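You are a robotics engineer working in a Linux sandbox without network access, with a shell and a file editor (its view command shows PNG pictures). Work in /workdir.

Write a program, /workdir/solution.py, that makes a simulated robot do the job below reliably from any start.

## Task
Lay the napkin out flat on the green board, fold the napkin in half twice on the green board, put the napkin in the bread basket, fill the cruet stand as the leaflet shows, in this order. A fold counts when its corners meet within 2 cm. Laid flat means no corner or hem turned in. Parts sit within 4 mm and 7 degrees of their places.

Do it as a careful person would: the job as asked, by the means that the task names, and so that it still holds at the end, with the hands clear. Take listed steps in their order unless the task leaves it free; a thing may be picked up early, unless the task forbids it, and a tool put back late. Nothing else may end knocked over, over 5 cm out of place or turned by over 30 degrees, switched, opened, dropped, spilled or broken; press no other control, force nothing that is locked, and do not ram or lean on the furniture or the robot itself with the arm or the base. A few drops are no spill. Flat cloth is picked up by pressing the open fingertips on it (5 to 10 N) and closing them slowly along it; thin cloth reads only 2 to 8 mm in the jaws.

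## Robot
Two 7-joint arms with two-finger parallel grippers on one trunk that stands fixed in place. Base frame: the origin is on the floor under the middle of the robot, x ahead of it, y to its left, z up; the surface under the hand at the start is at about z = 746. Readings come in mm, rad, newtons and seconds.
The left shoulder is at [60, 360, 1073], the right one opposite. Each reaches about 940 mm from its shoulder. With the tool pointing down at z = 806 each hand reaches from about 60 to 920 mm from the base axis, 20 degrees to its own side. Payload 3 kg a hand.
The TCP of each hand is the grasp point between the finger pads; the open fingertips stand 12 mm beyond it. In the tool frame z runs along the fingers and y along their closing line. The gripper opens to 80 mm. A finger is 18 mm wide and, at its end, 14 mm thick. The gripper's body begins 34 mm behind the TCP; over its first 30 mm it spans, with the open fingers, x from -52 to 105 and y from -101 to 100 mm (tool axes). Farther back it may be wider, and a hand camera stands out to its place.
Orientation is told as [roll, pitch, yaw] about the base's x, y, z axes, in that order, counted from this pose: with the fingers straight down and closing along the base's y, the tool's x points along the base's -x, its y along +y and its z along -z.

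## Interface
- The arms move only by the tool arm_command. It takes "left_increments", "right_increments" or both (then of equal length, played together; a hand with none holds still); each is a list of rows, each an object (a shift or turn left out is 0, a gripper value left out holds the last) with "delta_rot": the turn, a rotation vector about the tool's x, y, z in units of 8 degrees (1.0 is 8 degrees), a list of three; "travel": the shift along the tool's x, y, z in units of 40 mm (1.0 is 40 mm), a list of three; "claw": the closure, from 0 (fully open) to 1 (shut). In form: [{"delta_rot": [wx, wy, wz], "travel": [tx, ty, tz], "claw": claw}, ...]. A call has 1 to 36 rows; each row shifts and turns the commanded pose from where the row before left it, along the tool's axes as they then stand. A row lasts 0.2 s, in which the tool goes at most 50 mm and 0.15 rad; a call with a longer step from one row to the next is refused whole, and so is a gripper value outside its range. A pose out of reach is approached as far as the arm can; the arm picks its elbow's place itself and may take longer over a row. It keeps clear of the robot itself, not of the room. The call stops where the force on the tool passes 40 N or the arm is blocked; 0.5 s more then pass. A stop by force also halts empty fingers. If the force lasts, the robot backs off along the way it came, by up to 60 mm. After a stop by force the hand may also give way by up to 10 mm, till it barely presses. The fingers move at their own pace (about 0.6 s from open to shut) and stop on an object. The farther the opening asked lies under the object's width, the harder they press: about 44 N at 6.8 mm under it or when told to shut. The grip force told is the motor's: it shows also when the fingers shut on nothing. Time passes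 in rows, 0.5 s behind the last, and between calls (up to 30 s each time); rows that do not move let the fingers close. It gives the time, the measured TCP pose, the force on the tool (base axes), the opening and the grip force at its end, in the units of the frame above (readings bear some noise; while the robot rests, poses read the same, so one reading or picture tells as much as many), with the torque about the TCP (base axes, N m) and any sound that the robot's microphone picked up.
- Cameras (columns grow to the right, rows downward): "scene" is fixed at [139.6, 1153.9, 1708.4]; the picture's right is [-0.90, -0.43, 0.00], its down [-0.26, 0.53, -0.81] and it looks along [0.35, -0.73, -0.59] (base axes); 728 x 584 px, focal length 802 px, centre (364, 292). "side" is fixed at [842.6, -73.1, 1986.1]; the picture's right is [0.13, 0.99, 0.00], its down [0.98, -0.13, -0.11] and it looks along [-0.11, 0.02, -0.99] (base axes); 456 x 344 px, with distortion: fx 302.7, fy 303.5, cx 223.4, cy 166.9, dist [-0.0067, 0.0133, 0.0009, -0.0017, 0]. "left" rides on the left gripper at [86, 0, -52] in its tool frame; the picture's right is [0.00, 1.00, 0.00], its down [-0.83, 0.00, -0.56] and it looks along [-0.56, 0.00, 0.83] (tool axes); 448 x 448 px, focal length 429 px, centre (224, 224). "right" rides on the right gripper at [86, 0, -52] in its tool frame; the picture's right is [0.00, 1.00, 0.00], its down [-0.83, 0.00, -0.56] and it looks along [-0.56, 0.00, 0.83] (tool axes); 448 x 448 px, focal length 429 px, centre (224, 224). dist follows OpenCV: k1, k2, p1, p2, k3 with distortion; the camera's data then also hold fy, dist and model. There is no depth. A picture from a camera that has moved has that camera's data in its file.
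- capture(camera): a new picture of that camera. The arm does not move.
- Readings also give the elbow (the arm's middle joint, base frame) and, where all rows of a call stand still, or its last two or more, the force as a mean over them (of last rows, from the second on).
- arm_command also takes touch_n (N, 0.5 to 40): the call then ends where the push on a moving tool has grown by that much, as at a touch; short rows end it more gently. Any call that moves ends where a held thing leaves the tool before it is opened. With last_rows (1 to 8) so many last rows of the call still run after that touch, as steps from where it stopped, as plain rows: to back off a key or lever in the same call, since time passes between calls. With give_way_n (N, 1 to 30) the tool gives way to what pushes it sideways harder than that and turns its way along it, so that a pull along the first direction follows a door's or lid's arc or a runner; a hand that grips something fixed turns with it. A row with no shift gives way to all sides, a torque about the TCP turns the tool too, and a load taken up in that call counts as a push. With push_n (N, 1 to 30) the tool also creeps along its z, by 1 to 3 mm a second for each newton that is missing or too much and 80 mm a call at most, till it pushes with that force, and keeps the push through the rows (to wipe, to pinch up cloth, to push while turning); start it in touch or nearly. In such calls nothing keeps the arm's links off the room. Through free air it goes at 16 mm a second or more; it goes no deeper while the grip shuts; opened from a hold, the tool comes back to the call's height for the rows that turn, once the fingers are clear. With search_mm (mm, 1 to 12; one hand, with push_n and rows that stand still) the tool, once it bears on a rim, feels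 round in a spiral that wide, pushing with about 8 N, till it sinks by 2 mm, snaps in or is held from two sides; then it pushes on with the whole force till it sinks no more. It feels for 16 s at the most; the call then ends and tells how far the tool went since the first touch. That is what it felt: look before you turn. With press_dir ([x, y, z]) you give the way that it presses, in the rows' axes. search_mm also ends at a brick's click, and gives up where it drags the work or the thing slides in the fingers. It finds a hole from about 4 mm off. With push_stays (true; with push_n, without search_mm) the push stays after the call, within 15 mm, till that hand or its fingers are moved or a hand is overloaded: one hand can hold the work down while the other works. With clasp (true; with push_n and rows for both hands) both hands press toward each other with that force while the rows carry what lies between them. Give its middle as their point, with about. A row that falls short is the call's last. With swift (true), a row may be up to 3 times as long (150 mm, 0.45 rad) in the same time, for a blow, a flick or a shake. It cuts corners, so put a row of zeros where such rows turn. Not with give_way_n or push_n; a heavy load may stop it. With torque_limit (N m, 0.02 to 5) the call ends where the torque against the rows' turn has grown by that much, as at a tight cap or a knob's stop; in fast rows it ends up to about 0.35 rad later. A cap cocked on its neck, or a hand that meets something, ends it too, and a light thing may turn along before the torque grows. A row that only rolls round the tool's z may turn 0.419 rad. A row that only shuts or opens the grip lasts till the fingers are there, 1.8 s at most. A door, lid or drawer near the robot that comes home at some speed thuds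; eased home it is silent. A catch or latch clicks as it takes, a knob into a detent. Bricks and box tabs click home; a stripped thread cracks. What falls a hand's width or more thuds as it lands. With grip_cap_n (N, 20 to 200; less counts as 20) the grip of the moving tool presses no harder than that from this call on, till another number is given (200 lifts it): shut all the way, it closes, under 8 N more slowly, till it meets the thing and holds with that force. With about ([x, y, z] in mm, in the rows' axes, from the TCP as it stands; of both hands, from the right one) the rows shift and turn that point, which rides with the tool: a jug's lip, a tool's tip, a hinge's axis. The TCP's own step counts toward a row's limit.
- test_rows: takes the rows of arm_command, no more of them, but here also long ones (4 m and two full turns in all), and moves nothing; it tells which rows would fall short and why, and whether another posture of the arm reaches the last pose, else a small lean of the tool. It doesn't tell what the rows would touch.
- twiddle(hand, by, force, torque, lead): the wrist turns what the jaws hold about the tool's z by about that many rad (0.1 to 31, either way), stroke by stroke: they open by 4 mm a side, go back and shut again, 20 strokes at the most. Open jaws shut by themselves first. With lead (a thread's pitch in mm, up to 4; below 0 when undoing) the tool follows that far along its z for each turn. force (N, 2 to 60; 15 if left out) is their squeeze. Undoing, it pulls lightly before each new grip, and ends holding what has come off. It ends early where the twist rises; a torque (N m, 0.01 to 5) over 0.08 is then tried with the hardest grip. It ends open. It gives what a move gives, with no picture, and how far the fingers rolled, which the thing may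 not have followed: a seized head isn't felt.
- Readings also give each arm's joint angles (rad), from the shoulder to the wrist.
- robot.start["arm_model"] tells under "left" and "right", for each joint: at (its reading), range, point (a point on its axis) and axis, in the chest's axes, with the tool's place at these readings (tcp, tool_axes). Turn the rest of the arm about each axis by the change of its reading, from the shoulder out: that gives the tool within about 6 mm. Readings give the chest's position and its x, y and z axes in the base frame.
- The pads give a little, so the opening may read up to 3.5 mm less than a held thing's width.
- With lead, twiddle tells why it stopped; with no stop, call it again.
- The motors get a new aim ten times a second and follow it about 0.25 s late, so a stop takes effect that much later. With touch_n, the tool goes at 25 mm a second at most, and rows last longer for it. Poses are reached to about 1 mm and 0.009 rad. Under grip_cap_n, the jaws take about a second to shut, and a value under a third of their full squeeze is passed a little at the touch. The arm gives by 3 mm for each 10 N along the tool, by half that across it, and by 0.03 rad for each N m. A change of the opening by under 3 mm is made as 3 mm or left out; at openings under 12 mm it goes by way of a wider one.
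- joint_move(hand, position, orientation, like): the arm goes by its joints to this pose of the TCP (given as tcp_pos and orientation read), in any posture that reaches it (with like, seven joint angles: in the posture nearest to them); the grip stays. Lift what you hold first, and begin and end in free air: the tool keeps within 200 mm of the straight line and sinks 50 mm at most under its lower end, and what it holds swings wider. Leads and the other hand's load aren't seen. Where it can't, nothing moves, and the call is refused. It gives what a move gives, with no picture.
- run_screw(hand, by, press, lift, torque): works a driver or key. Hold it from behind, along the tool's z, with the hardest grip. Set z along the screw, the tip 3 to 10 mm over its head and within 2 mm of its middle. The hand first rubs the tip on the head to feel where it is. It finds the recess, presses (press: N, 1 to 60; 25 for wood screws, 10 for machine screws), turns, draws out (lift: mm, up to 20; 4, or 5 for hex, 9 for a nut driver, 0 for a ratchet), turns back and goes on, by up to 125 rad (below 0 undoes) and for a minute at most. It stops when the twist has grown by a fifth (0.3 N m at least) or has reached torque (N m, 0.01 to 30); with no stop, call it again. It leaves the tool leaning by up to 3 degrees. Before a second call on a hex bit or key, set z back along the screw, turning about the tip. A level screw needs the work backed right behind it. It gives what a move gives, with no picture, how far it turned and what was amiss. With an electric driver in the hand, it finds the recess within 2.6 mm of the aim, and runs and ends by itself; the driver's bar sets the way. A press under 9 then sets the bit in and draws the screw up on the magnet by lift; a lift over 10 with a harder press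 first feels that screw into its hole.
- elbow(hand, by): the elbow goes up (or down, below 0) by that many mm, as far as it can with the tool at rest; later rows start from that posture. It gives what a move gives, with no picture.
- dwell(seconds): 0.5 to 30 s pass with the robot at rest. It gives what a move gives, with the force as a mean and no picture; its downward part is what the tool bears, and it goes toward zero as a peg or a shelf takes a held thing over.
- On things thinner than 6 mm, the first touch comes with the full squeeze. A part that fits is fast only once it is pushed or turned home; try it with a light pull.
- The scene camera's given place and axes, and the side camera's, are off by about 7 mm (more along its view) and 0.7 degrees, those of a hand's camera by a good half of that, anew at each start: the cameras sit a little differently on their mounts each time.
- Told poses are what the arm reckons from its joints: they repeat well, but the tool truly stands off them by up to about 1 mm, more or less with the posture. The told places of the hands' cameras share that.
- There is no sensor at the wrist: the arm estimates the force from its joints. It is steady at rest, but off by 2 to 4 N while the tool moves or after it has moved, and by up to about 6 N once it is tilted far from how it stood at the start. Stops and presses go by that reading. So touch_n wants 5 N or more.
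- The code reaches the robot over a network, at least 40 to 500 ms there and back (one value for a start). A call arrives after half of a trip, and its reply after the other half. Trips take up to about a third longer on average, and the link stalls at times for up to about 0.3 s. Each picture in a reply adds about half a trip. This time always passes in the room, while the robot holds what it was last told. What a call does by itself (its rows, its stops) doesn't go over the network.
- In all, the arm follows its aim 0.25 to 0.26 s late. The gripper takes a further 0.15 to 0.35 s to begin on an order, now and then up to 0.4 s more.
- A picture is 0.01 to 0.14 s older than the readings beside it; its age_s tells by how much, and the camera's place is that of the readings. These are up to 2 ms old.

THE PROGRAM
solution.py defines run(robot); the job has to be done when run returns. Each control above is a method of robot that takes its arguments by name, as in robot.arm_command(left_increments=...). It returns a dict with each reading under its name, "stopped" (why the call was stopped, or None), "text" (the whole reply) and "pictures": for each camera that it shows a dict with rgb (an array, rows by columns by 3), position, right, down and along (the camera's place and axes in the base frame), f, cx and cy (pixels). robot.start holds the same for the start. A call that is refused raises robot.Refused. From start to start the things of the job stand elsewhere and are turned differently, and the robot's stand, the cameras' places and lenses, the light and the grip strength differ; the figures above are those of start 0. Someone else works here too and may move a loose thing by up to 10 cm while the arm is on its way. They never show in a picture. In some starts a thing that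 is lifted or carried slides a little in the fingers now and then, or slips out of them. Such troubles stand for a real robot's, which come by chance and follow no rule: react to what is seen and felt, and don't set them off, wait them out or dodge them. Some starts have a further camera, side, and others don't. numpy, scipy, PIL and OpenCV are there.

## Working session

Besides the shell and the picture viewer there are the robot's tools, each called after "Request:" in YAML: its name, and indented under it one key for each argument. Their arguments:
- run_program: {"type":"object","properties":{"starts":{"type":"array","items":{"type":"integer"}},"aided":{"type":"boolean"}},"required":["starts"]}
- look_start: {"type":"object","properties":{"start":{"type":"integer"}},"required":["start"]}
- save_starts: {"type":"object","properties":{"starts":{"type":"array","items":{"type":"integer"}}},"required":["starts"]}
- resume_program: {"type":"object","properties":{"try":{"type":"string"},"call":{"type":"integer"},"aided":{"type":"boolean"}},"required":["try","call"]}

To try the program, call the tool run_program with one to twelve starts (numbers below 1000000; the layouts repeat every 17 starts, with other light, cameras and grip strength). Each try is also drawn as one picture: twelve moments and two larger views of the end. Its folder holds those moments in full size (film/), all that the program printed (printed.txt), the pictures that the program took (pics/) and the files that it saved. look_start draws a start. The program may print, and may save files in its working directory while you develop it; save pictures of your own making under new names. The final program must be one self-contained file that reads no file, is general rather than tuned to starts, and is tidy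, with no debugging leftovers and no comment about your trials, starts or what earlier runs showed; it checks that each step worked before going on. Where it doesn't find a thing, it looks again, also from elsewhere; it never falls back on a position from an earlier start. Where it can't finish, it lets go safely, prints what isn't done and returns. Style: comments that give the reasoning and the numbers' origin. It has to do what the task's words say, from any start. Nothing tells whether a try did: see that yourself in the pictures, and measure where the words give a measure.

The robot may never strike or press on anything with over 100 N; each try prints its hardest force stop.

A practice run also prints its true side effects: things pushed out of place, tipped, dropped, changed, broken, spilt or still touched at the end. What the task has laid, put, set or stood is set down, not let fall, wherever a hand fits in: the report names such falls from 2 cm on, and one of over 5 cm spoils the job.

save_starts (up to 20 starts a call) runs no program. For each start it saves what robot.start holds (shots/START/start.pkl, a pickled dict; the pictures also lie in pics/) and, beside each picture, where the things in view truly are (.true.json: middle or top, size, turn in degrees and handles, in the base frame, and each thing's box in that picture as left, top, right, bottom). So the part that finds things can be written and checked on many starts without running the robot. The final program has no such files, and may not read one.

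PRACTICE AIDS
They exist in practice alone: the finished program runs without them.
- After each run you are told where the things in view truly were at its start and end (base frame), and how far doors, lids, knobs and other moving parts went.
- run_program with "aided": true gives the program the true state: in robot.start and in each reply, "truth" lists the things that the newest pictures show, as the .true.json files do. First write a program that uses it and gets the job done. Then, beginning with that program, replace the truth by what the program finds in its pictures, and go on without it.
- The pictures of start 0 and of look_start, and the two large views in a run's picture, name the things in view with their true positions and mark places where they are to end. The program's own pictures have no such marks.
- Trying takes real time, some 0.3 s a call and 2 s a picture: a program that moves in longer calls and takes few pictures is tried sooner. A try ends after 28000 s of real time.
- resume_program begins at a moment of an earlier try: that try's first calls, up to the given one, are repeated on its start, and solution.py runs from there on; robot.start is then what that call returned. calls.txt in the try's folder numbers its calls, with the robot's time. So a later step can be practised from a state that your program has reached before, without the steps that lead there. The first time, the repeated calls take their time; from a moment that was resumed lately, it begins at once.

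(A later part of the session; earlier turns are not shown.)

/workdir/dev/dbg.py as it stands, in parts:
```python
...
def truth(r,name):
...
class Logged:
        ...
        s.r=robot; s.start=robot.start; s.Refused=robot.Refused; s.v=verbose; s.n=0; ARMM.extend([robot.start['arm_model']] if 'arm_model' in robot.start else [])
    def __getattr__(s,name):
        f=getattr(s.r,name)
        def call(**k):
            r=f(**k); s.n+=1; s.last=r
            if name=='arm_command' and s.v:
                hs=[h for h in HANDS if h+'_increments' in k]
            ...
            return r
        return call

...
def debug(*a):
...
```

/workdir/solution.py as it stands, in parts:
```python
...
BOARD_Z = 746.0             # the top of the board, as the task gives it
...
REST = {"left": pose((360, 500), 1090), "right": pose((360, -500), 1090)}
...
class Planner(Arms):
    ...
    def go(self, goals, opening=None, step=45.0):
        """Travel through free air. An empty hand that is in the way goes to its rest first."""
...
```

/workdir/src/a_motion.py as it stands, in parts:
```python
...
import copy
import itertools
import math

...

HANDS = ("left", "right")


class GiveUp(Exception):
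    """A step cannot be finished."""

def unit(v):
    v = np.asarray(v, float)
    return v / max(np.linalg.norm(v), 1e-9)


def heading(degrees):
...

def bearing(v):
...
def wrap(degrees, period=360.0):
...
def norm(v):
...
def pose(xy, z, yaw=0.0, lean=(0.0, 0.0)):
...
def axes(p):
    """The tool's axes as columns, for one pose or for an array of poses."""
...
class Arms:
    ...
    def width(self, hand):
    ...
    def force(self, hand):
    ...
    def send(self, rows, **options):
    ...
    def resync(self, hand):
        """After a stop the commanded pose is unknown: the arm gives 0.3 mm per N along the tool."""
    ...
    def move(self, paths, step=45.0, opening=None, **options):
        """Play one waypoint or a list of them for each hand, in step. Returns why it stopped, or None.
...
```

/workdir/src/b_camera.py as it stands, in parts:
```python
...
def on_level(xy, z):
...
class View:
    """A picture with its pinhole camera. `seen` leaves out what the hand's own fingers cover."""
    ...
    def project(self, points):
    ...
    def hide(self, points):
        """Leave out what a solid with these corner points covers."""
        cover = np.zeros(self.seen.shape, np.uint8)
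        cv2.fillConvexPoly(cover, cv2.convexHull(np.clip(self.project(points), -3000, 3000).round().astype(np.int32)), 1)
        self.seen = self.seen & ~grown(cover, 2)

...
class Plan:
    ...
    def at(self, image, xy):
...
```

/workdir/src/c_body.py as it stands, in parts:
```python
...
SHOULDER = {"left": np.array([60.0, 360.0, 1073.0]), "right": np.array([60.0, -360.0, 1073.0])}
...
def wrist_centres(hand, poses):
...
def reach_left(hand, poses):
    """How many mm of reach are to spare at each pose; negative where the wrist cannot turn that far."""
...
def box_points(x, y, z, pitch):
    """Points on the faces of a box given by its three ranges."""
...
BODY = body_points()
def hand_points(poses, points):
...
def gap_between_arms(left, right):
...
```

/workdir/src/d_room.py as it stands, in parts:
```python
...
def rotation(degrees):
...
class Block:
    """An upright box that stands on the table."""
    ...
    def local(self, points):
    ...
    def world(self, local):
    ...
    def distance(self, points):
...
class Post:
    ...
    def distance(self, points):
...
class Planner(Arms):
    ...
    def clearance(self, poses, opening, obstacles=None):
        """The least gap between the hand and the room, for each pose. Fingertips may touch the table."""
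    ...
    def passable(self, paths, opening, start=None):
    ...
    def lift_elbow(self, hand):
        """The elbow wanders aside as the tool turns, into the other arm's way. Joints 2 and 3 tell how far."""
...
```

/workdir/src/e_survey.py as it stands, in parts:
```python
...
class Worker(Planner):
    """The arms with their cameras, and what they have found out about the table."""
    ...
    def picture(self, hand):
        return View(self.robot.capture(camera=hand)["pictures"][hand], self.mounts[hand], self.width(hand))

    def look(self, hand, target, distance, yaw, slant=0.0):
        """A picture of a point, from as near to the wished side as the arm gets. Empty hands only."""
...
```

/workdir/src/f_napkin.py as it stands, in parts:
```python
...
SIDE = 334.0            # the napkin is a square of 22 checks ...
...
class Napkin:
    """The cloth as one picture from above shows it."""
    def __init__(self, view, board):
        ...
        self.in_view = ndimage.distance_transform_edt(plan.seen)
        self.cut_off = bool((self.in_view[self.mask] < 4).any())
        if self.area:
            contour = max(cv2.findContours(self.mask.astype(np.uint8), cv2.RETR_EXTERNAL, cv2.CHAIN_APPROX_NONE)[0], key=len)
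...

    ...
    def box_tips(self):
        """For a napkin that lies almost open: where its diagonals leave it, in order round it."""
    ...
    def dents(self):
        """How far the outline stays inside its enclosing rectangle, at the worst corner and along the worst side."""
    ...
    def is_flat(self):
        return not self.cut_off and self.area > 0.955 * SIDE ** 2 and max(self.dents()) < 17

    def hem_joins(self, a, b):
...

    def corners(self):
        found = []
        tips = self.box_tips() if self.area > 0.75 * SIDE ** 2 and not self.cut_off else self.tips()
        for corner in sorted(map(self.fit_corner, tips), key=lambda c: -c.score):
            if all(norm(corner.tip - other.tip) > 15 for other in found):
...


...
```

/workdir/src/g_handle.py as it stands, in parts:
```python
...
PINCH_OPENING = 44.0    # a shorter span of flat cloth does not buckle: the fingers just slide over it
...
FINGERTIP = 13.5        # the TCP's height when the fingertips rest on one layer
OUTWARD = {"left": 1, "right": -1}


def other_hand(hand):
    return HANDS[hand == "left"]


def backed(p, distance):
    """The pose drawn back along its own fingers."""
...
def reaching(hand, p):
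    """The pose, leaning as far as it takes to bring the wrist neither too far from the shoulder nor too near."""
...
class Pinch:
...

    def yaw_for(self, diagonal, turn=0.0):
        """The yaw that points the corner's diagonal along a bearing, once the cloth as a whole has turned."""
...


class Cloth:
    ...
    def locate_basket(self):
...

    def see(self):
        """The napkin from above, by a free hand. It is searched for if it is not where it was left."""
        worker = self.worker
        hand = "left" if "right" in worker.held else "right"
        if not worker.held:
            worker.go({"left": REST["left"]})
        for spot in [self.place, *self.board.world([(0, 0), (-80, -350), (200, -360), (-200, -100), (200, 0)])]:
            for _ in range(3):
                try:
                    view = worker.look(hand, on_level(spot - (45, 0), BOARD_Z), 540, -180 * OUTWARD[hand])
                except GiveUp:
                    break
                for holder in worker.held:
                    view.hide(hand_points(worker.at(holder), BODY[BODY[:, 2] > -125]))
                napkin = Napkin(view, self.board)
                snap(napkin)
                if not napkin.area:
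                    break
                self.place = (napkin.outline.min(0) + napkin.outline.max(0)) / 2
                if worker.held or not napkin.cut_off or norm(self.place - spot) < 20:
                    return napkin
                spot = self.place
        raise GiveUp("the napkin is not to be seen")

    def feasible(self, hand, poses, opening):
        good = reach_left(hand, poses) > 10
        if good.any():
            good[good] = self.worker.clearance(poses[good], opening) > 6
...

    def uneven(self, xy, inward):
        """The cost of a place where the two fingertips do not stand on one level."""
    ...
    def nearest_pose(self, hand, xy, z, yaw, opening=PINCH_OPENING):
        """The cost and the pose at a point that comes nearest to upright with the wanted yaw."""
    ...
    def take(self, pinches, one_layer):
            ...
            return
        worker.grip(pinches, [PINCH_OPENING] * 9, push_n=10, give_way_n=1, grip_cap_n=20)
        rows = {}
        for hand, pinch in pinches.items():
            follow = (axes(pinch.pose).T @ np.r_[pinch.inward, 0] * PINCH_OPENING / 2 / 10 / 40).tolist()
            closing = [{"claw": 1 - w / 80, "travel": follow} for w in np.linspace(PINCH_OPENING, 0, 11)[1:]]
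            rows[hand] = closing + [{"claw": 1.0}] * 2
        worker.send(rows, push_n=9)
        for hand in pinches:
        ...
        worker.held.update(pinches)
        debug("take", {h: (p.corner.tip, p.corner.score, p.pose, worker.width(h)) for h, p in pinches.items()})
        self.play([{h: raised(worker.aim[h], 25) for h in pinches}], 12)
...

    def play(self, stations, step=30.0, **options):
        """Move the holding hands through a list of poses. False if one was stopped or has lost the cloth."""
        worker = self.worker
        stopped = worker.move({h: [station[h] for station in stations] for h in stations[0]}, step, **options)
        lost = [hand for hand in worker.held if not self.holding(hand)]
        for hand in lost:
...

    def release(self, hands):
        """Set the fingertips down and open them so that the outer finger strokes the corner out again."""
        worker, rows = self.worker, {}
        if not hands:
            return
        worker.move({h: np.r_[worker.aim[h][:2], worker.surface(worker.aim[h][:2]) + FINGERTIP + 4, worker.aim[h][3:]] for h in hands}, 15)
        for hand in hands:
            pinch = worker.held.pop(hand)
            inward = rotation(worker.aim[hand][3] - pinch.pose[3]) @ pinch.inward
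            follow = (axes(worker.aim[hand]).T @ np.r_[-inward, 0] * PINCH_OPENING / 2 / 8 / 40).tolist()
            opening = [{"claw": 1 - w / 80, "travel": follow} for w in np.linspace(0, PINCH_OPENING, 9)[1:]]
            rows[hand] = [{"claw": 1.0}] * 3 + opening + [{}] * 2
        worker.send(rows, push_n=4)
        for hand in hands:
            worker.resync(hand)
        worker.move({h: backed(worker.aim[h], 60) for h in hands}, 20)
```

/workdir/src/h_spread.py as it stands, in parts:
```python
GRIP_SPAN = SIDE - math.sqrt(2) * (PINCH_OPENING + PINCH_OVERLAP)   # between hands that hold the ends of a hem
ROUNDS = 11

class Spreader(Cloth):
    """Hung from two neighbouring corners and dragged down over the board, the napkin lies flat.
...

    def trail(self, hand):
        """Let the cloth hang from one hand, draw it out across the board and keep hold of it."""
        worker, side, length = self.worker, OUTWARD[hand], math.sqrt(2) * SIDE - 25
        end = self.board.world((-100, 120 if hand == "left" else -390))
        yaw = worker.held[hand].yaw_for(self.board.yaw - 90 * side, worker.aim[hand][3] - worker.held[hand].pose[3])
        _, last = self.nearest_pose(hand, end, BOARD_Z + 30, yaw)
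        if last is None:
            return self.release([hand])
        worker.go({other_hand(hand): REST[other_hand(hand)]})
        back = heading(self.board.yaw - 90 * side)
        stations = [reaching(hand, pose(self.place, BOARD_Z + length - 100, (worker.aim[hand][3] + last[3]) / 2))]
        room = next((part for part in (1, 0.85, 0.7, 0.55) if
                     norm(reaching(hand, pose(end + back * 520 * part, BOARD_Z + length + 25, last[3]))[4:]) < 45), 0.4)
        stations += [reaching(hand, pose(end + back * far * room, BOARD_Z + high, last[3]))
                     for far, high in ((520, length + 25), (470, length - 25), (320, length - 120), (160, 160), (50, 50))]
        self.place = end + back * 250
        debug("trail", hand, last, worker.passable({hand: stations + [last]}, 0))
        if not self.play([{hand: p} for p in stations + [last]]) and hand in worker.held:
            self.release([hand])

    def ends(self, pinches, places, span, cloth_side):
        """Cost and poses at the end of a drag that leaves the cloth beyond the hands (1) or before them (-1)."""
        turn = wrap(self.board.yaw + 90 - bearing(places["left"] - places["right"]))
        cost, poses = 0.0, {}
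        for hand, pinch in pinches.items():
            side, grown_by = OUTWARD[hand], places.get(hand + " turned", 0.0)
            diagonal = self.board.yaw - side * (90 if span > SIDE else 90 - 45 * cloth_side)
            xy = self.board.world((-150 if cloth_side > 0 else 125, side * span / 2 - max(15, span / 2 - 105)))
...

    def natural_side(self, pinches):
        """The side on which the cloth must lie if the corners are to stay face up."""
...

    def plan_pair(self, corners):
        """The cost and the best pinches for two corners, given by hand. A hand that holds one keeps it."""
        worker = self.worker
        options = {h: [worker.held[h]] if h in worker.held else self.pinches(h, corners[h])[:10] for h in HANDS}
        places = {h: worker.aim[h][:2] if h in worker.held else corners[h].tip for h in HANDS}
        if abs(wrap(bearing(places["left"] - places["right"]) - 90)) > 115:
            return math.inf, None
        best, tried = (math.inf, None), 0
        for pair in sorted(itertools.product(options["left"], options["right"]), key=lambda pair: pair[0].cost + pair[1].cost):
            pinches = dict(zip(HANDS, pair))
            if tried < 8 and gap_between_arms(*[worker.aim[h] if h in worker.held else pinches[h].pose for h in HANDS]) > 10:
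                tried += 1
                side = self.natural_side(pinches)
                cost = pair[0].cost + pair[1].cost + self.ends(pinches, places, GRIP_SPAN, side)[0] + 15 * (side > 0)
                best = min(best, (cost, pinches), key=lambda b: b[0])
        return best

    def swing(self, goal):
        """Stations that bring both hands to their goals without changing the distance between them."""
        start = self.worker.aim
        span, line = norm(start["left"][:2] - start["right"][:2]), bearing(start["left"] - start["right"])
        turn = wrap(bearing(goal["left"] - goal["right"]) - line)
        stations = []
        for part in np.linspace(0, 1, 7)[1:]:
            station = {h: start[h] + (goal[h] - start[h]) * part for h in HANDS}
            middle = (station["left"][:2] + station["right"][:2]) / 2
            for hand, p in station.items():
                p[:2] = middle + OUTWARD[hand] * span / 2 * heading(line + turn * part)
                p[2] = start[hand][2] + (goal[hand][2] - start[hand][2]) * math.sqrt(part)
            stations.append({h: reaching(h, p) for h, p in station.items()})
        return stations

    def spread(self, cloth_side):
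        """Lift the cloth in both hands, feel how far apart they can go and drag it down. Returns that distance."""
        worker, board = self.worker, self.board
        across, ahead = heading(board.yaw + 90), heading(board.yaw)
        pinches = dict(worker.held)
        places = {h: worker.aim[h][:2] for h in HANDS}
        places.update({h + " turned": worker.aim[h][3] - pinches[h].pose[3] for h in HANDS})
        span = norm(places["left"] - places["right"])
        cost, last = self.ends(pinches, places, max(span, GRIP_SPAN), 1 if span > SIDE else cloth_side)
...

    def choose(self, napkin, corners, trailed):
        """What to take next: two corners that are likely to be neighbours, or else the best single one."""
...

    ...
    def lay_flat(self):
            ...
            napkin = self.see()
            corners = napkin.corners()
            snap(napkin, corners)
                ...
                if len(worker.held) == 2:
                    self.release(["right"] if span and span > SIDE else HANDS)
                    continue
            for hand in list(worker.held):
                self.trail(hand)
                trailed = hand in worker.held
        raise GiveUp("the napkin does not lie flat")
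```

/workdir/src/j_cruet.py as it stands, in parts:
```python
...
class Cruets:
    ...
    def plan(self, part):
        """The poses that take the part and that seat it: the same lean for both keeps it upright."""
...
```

```bash
cd /workdir && python3 - <<'P'
p='src/e_survey.py'; s=open(p).read()
s=s.replace('''        return View(self.robot.capture(camera=hand)["pictures"][hand], self.mounts[hand], self.width(hand))
''','''        """The hand camera's view, without what the other arm covers."""
        view = View(self.robot.capture(camera=hand)["pictures"][hand], self.mounts[hand], self.width(hand))
        other = other_hand(hand)
        body, wrist = hand_points(self.at(other), BODY), wrist_centres(other, self.at(other))
        ball = box_points((-60, 60), (-60, 60), (-60, 60), 120)
        for solid in (body[BODY[:, 2] > -125], np.vstack([body[BODY[:, 2] <= -125], wrist + ball]),
                      np.vstack([wrist + ball, self.now[other + "_elbow"] + ball])):
            view.hide(solid)
        return view
''')
open(p,'w').write(s)

p='src/a_motion.py'; s=open(p).read()
s=s.replace('''HANDS = ("left", "right")
''','''HANDS = ("left", "right")
OUTWARD = {"left": 1, "right": -1}
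''')
s=s.replace('''def unit(v):''','''def other_hand(hand):
    return HANDS[hand == "left"]


def unit(v):''',1)
open(p,'w').write(s)

p='src/b_camera.py'; s=open(p).read()
s=s.replace('''        cover = np.zeros(self.seen.shape, np.uint8)
        cv2.fillConvexPoly''','''        points = np.asarray(points, float)
        depth = (points - self.position) @ self.frame[:, 2] - 30
        ahead, behind = points[depth > 0], points[depth <= 0]
        if not len(ahead):
            return
        # What reaches behind the lens is cut off just before it.
        part = (depth[depth > 0, None] / (depth[depth > 0, None] - depth[depth <= 0]))[..., None]
        points = np.vstack([ahead, (ahead[:, None] + part * (behind - ahead[:, None])).reshape(-1, 3)])
        cover = np.zeros(self.seen.shape, np.uint8)
        cv2.fillConvexPoly''').replace("np.clip(self.project(points), -3000, 3000).round()","self.project(points).round()")
open(p,'w').write(s)

p='src/f_napkin.py'; s=open(p).read()
s=s.replace('''        self.cut_off = bool((self.in_view[self.mask] < 4).any())
''','''        self.cut = plan.xy[self.mask & (self.in_view < 4)]      # where the view ends before the cloth does
''')
s=s.replace('''        return not self.cut_off and self.area > 0.955 * SIDE ** 2 and max(self.dents()) < 17
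''','''        """All four corners show their own checks, and the cloth fills the square between them."""
        return (self.area > 0.95 * SIDE ** 2 and self.dents()[1] < 14 and
                sum(corner.red is not None for corner in self.corners) == 4)
''')
s=s.replace('''    def corners(self):
        found = []
        tips = self.box_tips() if self.area > 0.75 * SIDE ** 2 and not self.cut_off else self.tips()
''','''    @functools.cached_property
    def corners(self):
        found = []
        tips = self.box_tips() if self.area > 0.75 * SIDE ** 2 and len(self.cut) < 200 else self.tips()
''')
open(p,'w').write(s)
p='src/a_motion.py'; s=open(p).read()
s=s.replace("import itertools\n","import functools\nimport itertools\n"); open(p,'w').write(s)

p='src/g_handle.py'; s=open(p).read()
s=s.replace('''OUTWARD = {"left": 1, "right": -1}


def other_hand(hand):
    return HANDS[hand == "left"]
''','''PINCH_PUSH = 9.0
''')
i=s.index('    def see(self):'); j=s.index('    def feasible(')
s=s[:i]+'''    def see(self):
        """The napkin from above, by a free hand. It is searched for if it is not where it was left."""
        worker = self.worker
        hand = "left" if "right" in worker.held else "right"
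        if not worker.held:
            worker.go({"left": REST["left"]})
        for spot in [self.place, *self.board.world([(0, 0), (-80, -350), (200, -360), (-200, -100), (200, 0)])]:
            napkin = None
            with contextlib.suppress(GiveUp):
                for _ in range(3):
                    # The fingers cover the picture's near corners, so the napkin is kept toward its far side.
                    napkin = Napkin(worker.look(hand, on_level(spot - (70, 0), BOARD_Z), 550, -180 * OUTWARD[hand]), self.board)
                    snap(napkin)
                    if napkin.area:
                        self.place = (napkin.outline.min(0) + napkin.outline.max(0)) / 2
                    if worker.held or not len(napkin.cut):
                        break
                    spot = self.place + 35 * unit(napkin.cut.mean(0) - self.place) * (norm(self.place - spot) < 45)
            if napkin and napkin.area:
                return napkin
            if worker.held:
                self.release(list(worker.held))
                return self.see()
        raise GiveUp("the napkin is not to be seen")

'''+s[j:]
s=s.replace('''        good = reach_left(hand, poses) > 10
''','''        """Within reach, clear of the room, and not so far across that the forearm would bar the other arm."""
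        good = (reach_left(hand, poses) > 10) & (poses[:, 1] * OUTWARD[hand] > -230)
''')
s=s.replace('''push_n=10, give_way_n=1''','''push_n=PINCH_PUSH + 1, give_way_n=1''').replace('''worker.send(rows, push_n=9)''','''worker.send(rows, push_n=PINCH_PUSH)''')
s=s.replace('''* PINCH_OPENING / 2 / 10 / 40).tolist()
            closing = [{"claw": 1 - w / 80, "travel": follow} for w in np.linspace(PINCH_OPENING, 0, 11)[1:]]''','''* PINCH_OPENING / 2 / 12 / 40).tolist()
            closing = [{"claw": 1 - w / 80, "travel": follow} for w in np.linspace(PINCH_OPENING, 0, 13)[1:]]''')
s=s.replace('''debug("take", {h:''','''debug("take", PINCH_OPENING, PINCH_PUSH, {h:''')
s=s.replace('''        stopped = worker.move({h: [station[h] for station in stations] for h in stations[0]}, step, **options)
        lost''','''        paths = {h: [station[h] for station in stations] for h in stations[0]}
        stopped = worker.move(paths, step, **options) if worker.passable(paths, 0) else "no clear way"
        lost''')
i=s.index('    def release(self')
s=s[:i]+'''    def release(self, hands):
        """Set the fingertips down and open them so that the outer finger strokes the corner out again."""
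        worker, rows, down = self.worker, {}, {}
        if not hands:
            return
        for hand in hands:
            p = worker.aim[hand]
            down[hand] = np.r_[p[:2], BOARD_Z + FINGERTIP + 4, p[3:]]
            if worker.clearance(down[hand], PINCH_OPENING) < 3:
                down[hand] = reaching(hand, pose(self.board.world((-80, OUTWARD[hand] * 120 - 40)), down[hand][2], p[3]))
        worker.go(down, step=15)
        level = True
        for hand in hands:
            pinch, p = worker.held.pop(hand), worker.aim[hand]
            inward = rotation(p[3] - pinch.pose[3]) @ pinch.inward
            level &= self.uneven(p[:2] - inward * PINCH_OPENING / 2, inward) == 0 and p[2] < BOARD_Z + 30
            follow = (axes(p).T @ np.r_[-inward, 0] * PINCH_OPENING / 2 / 8 / 40).tolist()
            opening = [{"claw": 1 - w / 80, "travel": follow} for w in np.linspace(0, PINCH_OPENING, 9)[1:]]
            rows[hand] = [{"claw": 1.0}] * 3 + opening + [{}] * 2
        # Across the board's edge a pressed fingertip would catch.
        worker.send(rows, **({"push_n": 4} if level else {}))
        for hand in hands:
            worker.resync(hand)
        worker.move({h: backed(worker.aim[h], 60) for h in hands}, 20)
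'''
open(p,'w').write(s)

p='src/h_spread.py'; s=open(p).read()
s=s.replace("ROUNDS = 11","ROUNDS = 14")
i=s.index('    def trail('); j=s.index('    def ends(')
s=s[:i]+'''    def trail(self, hand):
        """Let the cloth hang from one hand, draw it out across the board and keep hold of it."""
        worker, side, length = self.worker, OUTWARD[hand], math.sqrt(2) * SIDE - 25
        yaw = worker.held[hand].yaw_for(self.board.yaw - 90 * side, worker.aim[hand][3] - worker.held[hand].pose[3])
        ends = []
        for u, v in itertools.product((-100, -50, 0), (120,) if hand == "left" else (-380, -330)):
            cost, p = self.nearest_pose(hand, self.board.world((u, v)), BOARD_Z + 30, yaw)
            cramped = max(0.0, 430 - norm(self.board.world((u, v)) - SHOULDER[hand][:2]))
            ends.append((cost + cramped / 2 + u / 10 + v / 10, u, v, p))
        _, u, v, last = min(ends, key=lambda end: end[0])
        if last is None:
            return self.release([hand])
        worker.go({other_hand(hand): REST[other_hand(hand)]})
        back = heading(self.board.yaw - 90 * side) * (1 if hand == "left" else (130 - v) / 520)
        stations = [reaching(hand, pose(self.place, BOARD_Z + length - 100, (worker.aim[hand][3] + last[3]) / 2))]
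        back *= next((part for part in (1, 0.85, 0.7, 0.55) if
                      norm(reaching(hand, pose(last[:2] + back * 520 * part, BOARD_Z + length + 25, last[3]))[4:]) < 45), 0.4)
        stations += [reaching(hand, pose(last[:2] + back * far, BOARD_Z + high, last[3]))
                     for far, high in ((520, length + 25), (470, length - 25), (320, length - 120), (160, 160), (50, 50))]
        debug("trail", hand, last)
        if self.play([{hand: p} for p in stations + [last]]):
            self.place = last[:2] + unit(back) * 250
            worker.lift_elbow(hand)
        elif hand in worker.held:
            self.release([hand])

'''+s[j:]
i=s.index('    def plan_pair('); j=s.index('    def choose(')
s=s[:i]+'''    def plan_pair(self, corners):
        """The cost and the best pinches for two corners, given by hand. A hand that holds one keeps it."""
        worker = self.worker
        options = {h: [worker.held[h]] if h in worker.held else self.pinches(h, corners[h])[:10] for h in HANDS}
        places = {h: worker.aim[h][:2] if h in worker.held else corners[h].tip for h in HANDS}
        if abs(wrap(bearing(places["left"] - places["right"]) - 90)) > 115:
            return math.inf, None
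        places.update({h + " turned": worker.aim[h][3] - worker.held[h].pose[3] for h in worker.held})
        plans = []
        for pair in sorted(itertools.product(options["left"], options["right"]), key=lambda pair: pair[0].cost + pair[1].cost):
            pinches = dict(zip(HANDS, pair))
            start = {h: worker.aim[h] if h in worker.held else p.lifted() for h, p in pinches.items()}
            if len(plans) < 8 and gap_between_arms(*start.values()) > 10:
                side = self.natural_side(pinches)
                cost, last = self.ends(pinches, places, max(GRIP_SPAN, norm(start["left"][:2] - start["right"][:2])), side)
                plans.append((cost + pair[0].cost + pair[1].cost + 15 * (side > 0), pinches, start, last))
        for cost, pinches, start, last in sorted(plans, key=lambda plan: plan[0]):
            if cost < math.inf and worker.passable({h: [s[h] for s in self.swing(start, last)] for h in HANDS}, 0, start):
                return cost, pinches
        return math.inf, None

    def swing(self, start, last):
        """Stations that lift the cloth over the board, square to it, without drawing the hands apart."""
        span, line = norm(start["left"][:2] - start["right"][:2]), bearing(start["left"] - start["right"])
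        slack = np.clip(span - GRIP_SPAN + 10, 0, 30)
        stations = []
        for part in np.linspace(0, 1, 7)[1:]:
            middle = (start["left"][:2] + start["right"][:2]) / 2 * (1 - part) + self.board.world((0, -30)) * part
            half = (span - slack * math.sqrt(part)) / 2 * heading(line + wrap(self.board.yaw + 90 - line) * part)
            stations.append({h: reaching(h, pose(middle + OUTWARD[h] * half, p[2] + (BOARD_Z + 330 - p[2]) * math.sqrt(part),
                                                 p[3] + (last[h][3] - p[3]) * part, p[4:] * (1 - part))) for h, p in start.items()})
        return stations

    def stretch(self):
        """Draw the hands apart till the cloth between them is taut. Returns their distance."""
        worker, across = self.worker, heading(self.board.yaw + 90)
        for _ in range(4):
            span = norm(worker.at("left")[:2] - worker.at("right")[:2])
            pull = (worker.force("right") - worker.force("left"))[:2] @ across
            debug("span", span, pull, [worker.width(h) for h in HANDS])
            if len(worker.held) < 2 or span > 450 or pull > 3.5 and _:
                break
            self.play([{h: worker.aim[h] + np.r_[across * OUTWARD[h] * (460 - span) / 2, 0, 0, 0, 0] for h in HANDS}], 2.5, touch_n=5)
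        return norm(worker.at("left")[:2] - worker.at("right")[:2])

    def spread(self, cloth_side):
        """Lift the cloth in both hands, feel how far apart they can go and drag it down. Returns that distance."""
        worker, board = self.worker, self.board
        across, ahead = heading(board.yaw + 90), heading(board.yaw)
        pinches = dict(worker.held)
        places = {h: worker.aim[h][:2] for h in HANDS}
        places.update({h + " turned": worker.aim[h][3] - pinches[h].pose[3] for h in HANDS})
        cost, last = self.ends(pinches, places, max(norm(places["left"] - places["right"]), GRIP_SPAN), cloth_side)
        if cost == math.inf or not self.play(self.swing(worker.aim, last)):
            return None
        self.place = board.world((0, -30))
        for hand in HANDS:
            worker.lift_elbow(hand)
        span = self.stretch() - 10
        cost, last = self.ends(pinches, places, span, cloth_side)
        if len(worker.held) < 2 or cost == math.inf:
            return None
        cloth_side = 1 if span > SIDE else cloth_side
        stations = [{h: worker.aim[h] - np.r_[across * OUTWARD[h] * 5, 0, 0, 0, 0] for h in HANDS}]
        over_board = ((185, 325), (160, 275), (70, 215), (-50, 60), (-120, 14))
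        over_edge = ((-235, 325), (-280, 250), (-280, 45), (-200, 25), (100, 14))
        for u, high in over_board if cloth_side > 0 else over_edge:
            stations.append({h: reaching(h, np.r_[p[:2] + ahead * (u - board.local(p)[0]), p[2] + high, p[3], p[4:] * (high < 20)])
                             for h, p in last.items()})
        debug("lay", cloth_side, last)
        if not self.play(stations + [last], 25):
            return None
        self.place = (last["left"][:2] + last["right"][:2]) / 2 + ahead * cloth_side * (90 if span > SIDE else 125)
        return span

'''+s[j:]
s=s.replace('''        cost, poses = 0.0, {}
''','''        cost, poses, cloth_side = 0.0, {}, 1 if span > SIDE else cloth_side
''')
s=s.replace("corners = napkin.corners()","corners = napkin.corners")
s=s.replace('''                    self.release(["right"] if span and span > SIDE else HANDS)
                    continue''','''                    self.release(["right"] if span and span > SIDE else HANDS)
                    for hand in worker.held:
                        worker.lift_elbow(hand)
                    continue''')
s=s.replace('''        raise GiveUp("the napkin does not lie flat")''','''        self.release(list(worker.held))
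        raise GiveUp("the napkin does not lie flat")''')
open(p,'w').write(s)
p='src/g_handle.py'; s=open(p).read()
s=s.replace('''    def yaw_for(self''','''    def lifted(self):
        """The pose once the jaws have shut toward the inner finger and the corner is off the table."""
        return self.pose + np.r_[self.inward * PINCH_OPENING / 2, 25, 0, 0, 0]

    def yaw_for(self''')
open(p,'w').write(s)
P
cat > dev/m1.py <<'E'
import random
def start(robot):
    robot=Logged(robot,0); ROBOT.append(robot); A=Worker(robot); r=robot.capture(camera='scene')
    t=truth(r,'green board') or truth(robot.start,'green board'); A.board=Block((t.get('top') or t['centre'])[:2],0,(205,210),746)
    return robot,A
_snap=snap
def snap(N,C=None):
    global PINCH_OPENING,PINCH_PUSH
    _snap(N,C)
    if C is not None: PINCH_OPENING=random.choice((44.,56.)); PINCH_PUSH=random.choice((9,16))
def run(robot):
    robot,A=start(robot)
    A.obstacles=[Block((700,0),0,(450,900),900)]; A.go({'left':REST['left']})
    C=Spreader(A); C.locate_basket()
    try: N=C.lay_flat(); debug('FLAT',A.now['time'])
    except GiveUp as e: debug('GIVEUP',e)
E
sed -i 's/    def __getattr__(s,name):/    def __getattr__(s,name):/' dev/dbg.py; dev/exp.sh dev/m1.py; grep -n "cut_off\|\.corners()" src/*.py | grep -v "box\|block"
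```

```text
(no output)
```

Request:
run_program:
  starts: [4,8,10,16,13,5,27,35]
  aided: true

```text
start 4: the program ran to its end; ended at 541 s after 184 calls; force stops 0; side effects: none; picture: runs/070_start4/film.png
truly, at the start (base frame, mm): napkin middle [497.0, -403.0, 755.0], its own corners [[542.0, -359.0, 741.0], [591.0, -427.0, 747.0], [527.0, -516.0, 741.0], [419.0, -317.0, 741.0]], 31% lying open; green board top [545.0, -60.0, 746.0], turned 90.0 degrees; bread basket top [844.0, -408.0, 745.0], turned -91.0 degrees; cruet stand middle [630.0, 273.0, 796.0], turned -90.0 degrees; oil cruet middle [438.0, 336.0, 810.0], turned 83.0 degrees; chilli oil bottle middle [513.0, 283.0, 789.0], turned -121.0 degrees; vinegar cruet middle [620.0, 450.0, 810.0], turned -86.0 degrees; salt shaker middle [517.0, 190.0, 773.0], turned -171.0 degrees; toothpick holder middle [549.0, 450.0, 771.0], turned -160.0 degrees; pepper shaker middle [424.0, 243.0, 773.0], turned 43.0 degrees; cruet stand leaflet middle [865.0, 140.0, 873.0], turned -87.0 degrees; bread basket middle [844.0, -408.0, 760.0], turned -91.0 degrees
truly, at the end (base frame, mm): napkin middle [481.0, -290.0, 753.0], its own corners [[544.0, -485.0, 745.0], [550.0, -170.0, 754.0], [501.0, -102.0, 760.0], [422.0, -313.0, 764.0]], 39% lying open; green board top [545.0, -60.0, 746.0], turned 90.0 degrees; bread basket top [844.0, -408.0, 745.0], turned -91.0 degrees; cruet stand middle [630.0, 273.0, 796.0], turned -90.0 degrees; oil cruet middle [438.0, 336.0, 810.0], turned 83.0 degrees; chilli oil bottle middle [513.0, 283.0, 789.0], turned -121.0 degrees; vinegar cruet middle [620.0, 450.0, 810.0], turned -86.0 degrees; salt shaker middle [517.0, 190.0, 773.0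], turned -171.0 degrees; toothpick holder middle [549.0, 450.0, 771.0], turned -160.0 degrees; pepper shaker middle [424.0, 243.0, 773.0], turned 43.0 degrees; bread basket middle [844.0, -408.0, 760.0], turned -91.0 degrees

start 8: the program ran to its end; ended at 486 s after 174 calls; force stops 4, the hardest at 40 N; side effects: none; picture: runs/070_start8/film.png
truly, at the start (base frame, mm): napkin middle [607.0, -441.0, 756.0], its own corners [[656.0, -415.0, 741.0], [699.0, -469.0, 749.0], [631.0, -557.0, 741.0], [491.0, -367.0, 743.0]], 32% lying open; green board top [695.0, -60.0, 746.0], turned 90.0 degrees; bread basket top [930.0, -409.0, 745.0], turned -93.0 degrees; cruet stand middle [802.0, 292.0, 796.0], turned -20.0 degrees; oil cruet middle [637.0, 192.0, 810.0], turned 117.0 degrees; chilli oil bottle middle [563.0, 221.0, 789.0], turned 71.0 degrees; vinegar cruet middle [582.0, 325.0, 810.0], turned -96.0 degrees; salt shaker middle [634.0, 258.0, 773.0], turned -62.0 degrees; toothpick holder middle [822.0, 442.0, 771.0], turned -64.0 degrees; pepper shaker middle [703.0, 167.0, 773.0], turned -72.0 degrees; cruet stand leaflet middle [1032.0, 272.0, 873.0], turned -94.0 degrees
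truly, at the end (base frame, mm): napkin middle [580.0, -374.0, 752.0], its own corners [[518.0, -195.0, 747.0], [577.0, -344.0, 741.0], [694.0, -461.0, 741.0], [620.0, -441.0, 754.0]], 25% lying open; green board top [695.0, -60.0, 746.0], turned 90.0 degrees; bread basket top [930.0, -409.0, 745.0], turned -93.0 degrees; cruet stand middle [802.0, 292.0, 796.0], turned -20.0 degrees; oil cruet middle [637.0, 192.0, 810.0], turned 117.0 degrees; chilli oil bottle middle [563.0, 221.0, 789.0], turned 71.0 degrees; vinegar cruet middle [582.0, 325.0, 810.0], turned -96.0 degrees; salt shaker middle [634.0, 258.0, 773.0], turned -62.0 degrees; toothpick holder middle [822.0, 442.0, 771.0], turned -64.0 degrees; pepper shaker middle [703.0, 167.0, 773.0], turned -72.0 degrees; bread basket middle [930.0, -409.0, 760.0], turned -93.0 degrees

start 10: the program ran to its end; ended at 470 s after 167 calls; force stops 5, the hardest at 40 N; side effects: none; picture: runs/070_start10/film.png
truly, at the start (base frame, mm): napkin middle [404.0, -351.0, 756.0], its own corners [[445.0, -323.0, 741.0], [507.0, -377.0, 742.0], [435.0, -461.0, 741.0], [297.0, -278.0, 741.0]], 28% lying open; green board top [495.0, -10.0, 746.0], turned 90.0 degrees; bread basket top [742.0, -357.0, 745.0], turned -70.0 degrees; cruet stand middle [601.0, 306.0, 796.0], turned 109.0 degrees; oil cruet middle [494.0, 487.0, 810.0], turned 157.0 degrees; chilli oil bottle middle [312.0, 235.0, 789.0], turned -155.0 degrees; vinegar cruet middle [318.0, 295.0, 810.0], turned -21.0 degrees; salt shaker middle [368.0, 222.0, 773.0], turned 136.0 degrees; toothpick holder middle [398.0, 298.0, 771.0], turned -5.0 degrees; pepper shaker middle [375.0, 361.0, 773.0], turned -111.0 degrees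; cruet stand leaflet middle [807.0, 253.0, 873.0], turned -88.0 degrees; bread basket middle [742.0, -357.0, 760.0], turned -70.0 degrees
truly, at the end (base frame, mm): napkin middle [392.0, -71.0, 750.0], its own corners [[515.0, -26.0, 754.0], [383.0, -249.0, 758.0], [531.0, -110.0, 747.0], [346.0, 134.0, 747.0]], 48% lying open; green board top [495.0, -10.0, 746.0], turned 90.0 degrees; bread basket top [742.0, -357.0, 745.0], turned -70.0 degrees; cruet stand middle [601.0, 306.0, 796.0], turned 109.0 degrees; oil cruet middle [494.0, 487.0, 810.0], turned 157.0 degrees; chilli oil bottle middle [312.0, 235.0, 789.0], turned -155.0 degrees; vinegar cruet middle [318.0, 295.0, 810.0], turned -21.0 degrees; salt shaker middle [370.0, 230.0, 773.0], turned 132.0 degrees; toothpick holder middle [398.0, 298.0, 771.0], turned -5.0 degrees; pepper shaker middle [375.0, 361.0, 773.0], turned -111.0 degrees; bread basket middle [742.0, -357.0, 760.0], turned -70.0 degrees

start 16: the program ran to its end; ended at 594 s after 190 calls; force stops 2, the hardest at 41 N; side effects: none; picture: runs/070_start16/film.png
truly, at the start (base frame, mm): napkin middle [571.0, -260.0, 756.0], its own corners [[596.0, -230.0, 741.0], [670.0, -297.0, 741.0], [579.0, -342.0, 741.0], [483.0, -182.0, 741.0]], 28% lying open; green board top [645.0, 90.0, 746.0], turned 90.0 degrees; bread basket top [895.0, -249.0, 745.0], turned -67.0 degrees; cruet stand middle [776.0, 441.0, 796.0], turned -65.0 degrees; oil cruet middle [617.0, 487.0, 810.0], turned -84.0 degrees; chilli oil bottle middle [486.0, 433.0, 789.0], turned -134.0 degrees; vinegar cruet middle [518.0, 325.0, 810.0], turned -37.0 degrees; salt shaker middle [595.0, 378.0, 773.0], turned 79.0 degrees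; toothpick holder middle [441.0, 320.0, 771.0], turned 23.0 degrees; pepper shaker middle [642.0, 601.0, 773.0], turned -170.0 degrees; bread basket middle [895.0, -249.0, 760.0], turned -67.0 degrees
truly, at the end (base frame, mm): napkin middle [555.0, -129.0, 752.0], its own corners [[529.0, 69.0, 747.0], [502.0, -80.0, 747.0], [559.0, -334.0, 742.0], [541.0, -73.0, 747.0]], 32% lying open; green board top [645.0, 90.0, 746.0], turned 90.0 degrees; bread basket top [895.0, -249.0, 745.0], turned -67.0 degrees; cruet stand middle [776.0, 441.0, 796.0], turned -65.0 degrees; oil cruet middle [617.0, 487.0, 810.0], turned -84.0 degrees; chilli oil bottle middle [486.0, 433.0, 789.0], turned -134.0 degrees; vinegar cruet middle [521.0, 334.0, 810.0], turned -41.0 degrees; salt shaker middle [595.0, 378.0, 773.0], turned 79.0 degrees; toothpick holder middle [441.0, 320.0, 771.0], turned 23.0 degrees; pepper shaker middle [642.0, 601.0, 773.0], turned -170.0 degrees; bread basket middle [895.0, -249.0, 760.0], turned -67.0 degrees

start 13: the program ran to its end; ended at 529 s after 186 calls; force stops 0; side effects: none; picture: runs/070_start13/film.png
truly, at the start (base frame, mm): napkin middle [546.0, -238.0, 755.0], its own corners [[583.0, -183.0, 741.0], [628.0, -329.0, 741.0], [531.0, -365.0, 741.0], [430.0, -168.0, 741.0]], 36% lying open; green board top [595.0, 90.0, 746.0], turned 90.0 degrees; bread basket top [823.0, -303.0, 745.0], turned -77.0 degrees; cruet stand middle [701.0, 412.0, 796.0], turned -15.0 degrees; oil cruet middle [441.0, 413.0, 810.0], turned -151.0 degrees; chilli oil bottle middle [775.0, 554.0, 789.0], turned -111.0 degrees; vinegar cruet middle [550.0, 389.0, 810.0], turned -152.0 degrees; salt shaker middle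 [478.0, 319.0, 773.0], turned 144.0 degrees; toothpick holder middle [390.0, 322.0, 771.0], turned -107.0 degrees; pepper shaker middle [565.0, 469.0, 773.0], turned 9.0 degrees; bread basket middle [823.0, -303.0, 760.0], turned -77.0 degrees; cruet stand leaflet middle [935.0, 445.0, 873.0], turned -90.0 degrees
truly, at the end (base frame, mm): napkin middle [558.0, 72.0, 747.0], its own corners [[714.0, -83.0, 747.0], [696.0, 220.0, 747.0], [403.0, 223.0, 748.0], [400.0, -90.0, 754.0]], 96% lying open; green board top [595.0, 90.0, 746.0], turned 90.0 degrees; bread basket top [823.0, -303.0, 745.0], turned -77.0 degrees; cruet stand middle [701.0, 412.0, 796.0], turned -15.0 degrees; oil cruet middle [441.0, 413.0, 810.0], turned -151.0 degrees; chilli oil bottle middle [775.0, 554.0, 789.0], turned -111.0 degrees; vinegar cruet middle [550.0, 389.0, 810.0], turned -152.0 degrees; salt shaker middle [478.0, 319.0, 773.0], turned 144.0 degrees; toothpick holder middle [390.0, 322.0, 771.0], turned -107.0 degrees; pepper shaker middle [565.0, 469.0, 773.0], turned 9.0 degrees

start 5: the program ran to its end; ended at 585 s after 198 calls; force stops 0; side effects: none; picture: runs/070_start5/film.png
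truly, at the start (base frame, mm): napkin middle [533.0, -399.0, 755.0], its own corners [[599.0, -341.0, 741.0], [636.0, -435.0, 742.0], [475.0, -535.0, 741.0], [452.0, -281.0, 742.0]], 38% lying open; green board top [595.0, -60.0, 746.0], turned 90.0 degrees; bread basket top [843.0, -439.0, 745.0], turned -100.0 degrees; cruet stand middle [727.0, 287.0, 796.0], turned -85.0 degrees; oil cruet middle [497.0, 211.0, 810.0], turned 88.0 degrees; chilli oil bottle middle [605.0, 260.0, 789.0], turned 158.0 degrees; vinegar cruet middle [721.0, 442.0, 810.0], turned -142.0 degrees; salt shaker middle [466.0, 275.0, 773.0], turned 173.0 degrees; toothpick holder middle [398.0, 177.0, 771.0], turned -162.0 degrees; pepper shaker middle [563.0, 457.0, 773.0], turned -13.0 degrees; bread basket middle [843.0, -439.0, 760.0], turned -100.0 degrees
truly, at the end (base frame, mm): napkin middle [553.0, -70.0, 748.0], its own corners [[704.0, 97.0, 763.0], [724.0, -221.0, 750.0], [400.0, -224.0, 747.0], [405.0, 67.0, 755.0]], 96% lying open; green board top [595.0, -60.0, 746.0], turned 90.0 degrees; bread basket top [843.0, -439.0, 745.0], turned -100.0 degrees; cruet stand middle [727.0, 287.0, 796.0], turned -85.0 degrees; oil cruet middle [497.0, 211.0, 810.0], turned 88.0 degrees; chilli oil bottle middle [605.0, 260.0, 789.0], turned 158.0 degrees; vinegar cruet middle [721.0, 442.0, 810.0], turned -142.0 degrees; salt shaker middle [466.0, 275.0, 773.0], turned 173.0 degrees; toothpick holder middle [398.0, 177.0, 771.0], turned -162.0 degrees; pepper shaker middle [563.0, 457.0, 773.0], turned -13.0 degrees

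start 27: the program ran to its end; ended at 440 s after 154 calls; force stops 2, the hardest at 40 N; side effects: none; picture: runs/070_start27/film.png
truly, at the start (base frame, mm): napkin middle [404.0, -350.0, 756.0], its own corners [[445.0, -323.0, 741.0], [507.0, -377.0, 742.0], [435.0, -461.0, 741.0], [297.0, -278.0, 741.0]], 28% lying open; green board top [495.0, -10.0, 746.0], turned 90.0 degrees; bread basket top [742.0, -357.0, 745.0], turned -70.0 degrees; cruet stand middle [601.0, 306.0, 796.0], turned 109.0 degrees; oil cruet middle [494.0, 487.0, 810.0], turned 157.0 degrees; chilli oil bottle middle [312.0, 235.0, 789.0], turned -155.0 degrees; vinegar cruet middle [318.0, 295.0, 810.0], turned -21.0 degrees; salt shaker middle [368.0, 222.0, 773.0], turned 136.0 degrees; toothpick holder middle [398.0, 298.0, 771.0], turned -5.0 degrees; pepper shaker middle [375.0, 361.0, 773.0], turned -111.0 degrees; cruet stand leaflet middle [807.0, 253.0, 873.0], turned -87.0 degrees; bread basket middle [742.0, -357.0, 760.0], turned -70.0 degrees
truly, at the end (base frame, mm): napkin middle [475.0, -253.0, 753.0], its own corners [[459.0, -57.0, 756.0], [558.0, -235.0, 744.0], [560.0, -396.0, 747.0], [405.0, -223.0, 746.0]], 33% lying open; green board top [495.0, -10.0, 746.0], turned 90.0 degrees; bread basket top [742.0, -357.0, 745.0], turned -70.0 degrees; cruet stand middle [601.0, 306.0, 796.0], turned 109.0 degrees; oil cruet middle [494.0, 487.0, 810.0], turned 157.0 degrees; chilli oil bottle middle [312.0, 235.0, 789.0], turned -155.0 degrees; vinegar cruet middle [318.0, 295.0, 810.0], turned -21.0 degrees; salt shaker middle [370.0, 229.0, 773.0], turned 134.0 degrees; toothpick holder middle [398.0, 298.0, 771.0], turned -5.0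 degrees; pepper shaker middle [375.0, 361.0, 773.0], turned -111.0 degrees; bread basket middle [742.0, -357.0, 760.0], turned -70.0 degrees

start 35: the program ran to its end; ended at 358 s after 114 calls; force stops 0; side effects: none; picture: runs/070_start35/film.png
truly, at the start (base frame, mm): napkin middle [517.0, -332.0, 754.0], its own corners [[572.0, -309.0, 740.0], [622.0, -347.0, 741.0], [497.0, -435.0, 741.0], [394.0, -251.0, 741.0]], 38% lying open; green board top [595.0, -10.0, 746.0], turned 90.0 degrees; bread basket top [823.0, -386.0, 745.0], turned -80.0 degrees; cruet stand middle [721.0, 329.0, 796.0], turned -103.0 degrees; oil cruet middle [627.0, 480.0, 810.0], turned 80.0 degrees; chilli oil bottle middle [576.0, 228.0, 789.0], turned 62.0 degrees; vinegar cruet middle [504.0, 257.0, 810.0], turned 108.0 degrees; salt shaker middle [414.0, 334.0, 773.0], turned -135.0 degrees; toothpick holder middle [581.0, 392.0, 771.0], turned 175.0 degrees; pepper shaker middle [517.0, 369.0, 773.0], turned 29.0 degrees
truly, at the end (base frame, mm): napkin middle [564.0, -44.0, 748.0], its own corners [[396.0, 121.0, 747.0], [717.0, 122.0, 756.0], [716.0, -197.0, 769.0], [405.0, -213.0, 751.0]], 97% lying open; green board top [595.0, -10.0, 746.0], turned 90.0 degrees; bread basket top [823.0, -386.0, 745.0], turned -80.0 degrees; cruet stand middle [721.0, 329.0, 796.0], turned -103.0 degrees; oil cruet middle [627.0, 480.0, 810.0], turned 80.0 degrees; chilli oil bottle middle [576.0, 228.0, 789.0], turned 62.0 degrees; vinegar cruet middle [504.0, 257.0, 810.0], turned 108.0 degrees; salt shaker middle [414.0, 334.0, 773.0], turned -135.0 degrees; toothpick holder middle [581.0, 392.0, 771.0], turned 175.0 degrees; pepper shaker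 middle [517.0, 369.0, 773.0], turned 29.0 degrees
```

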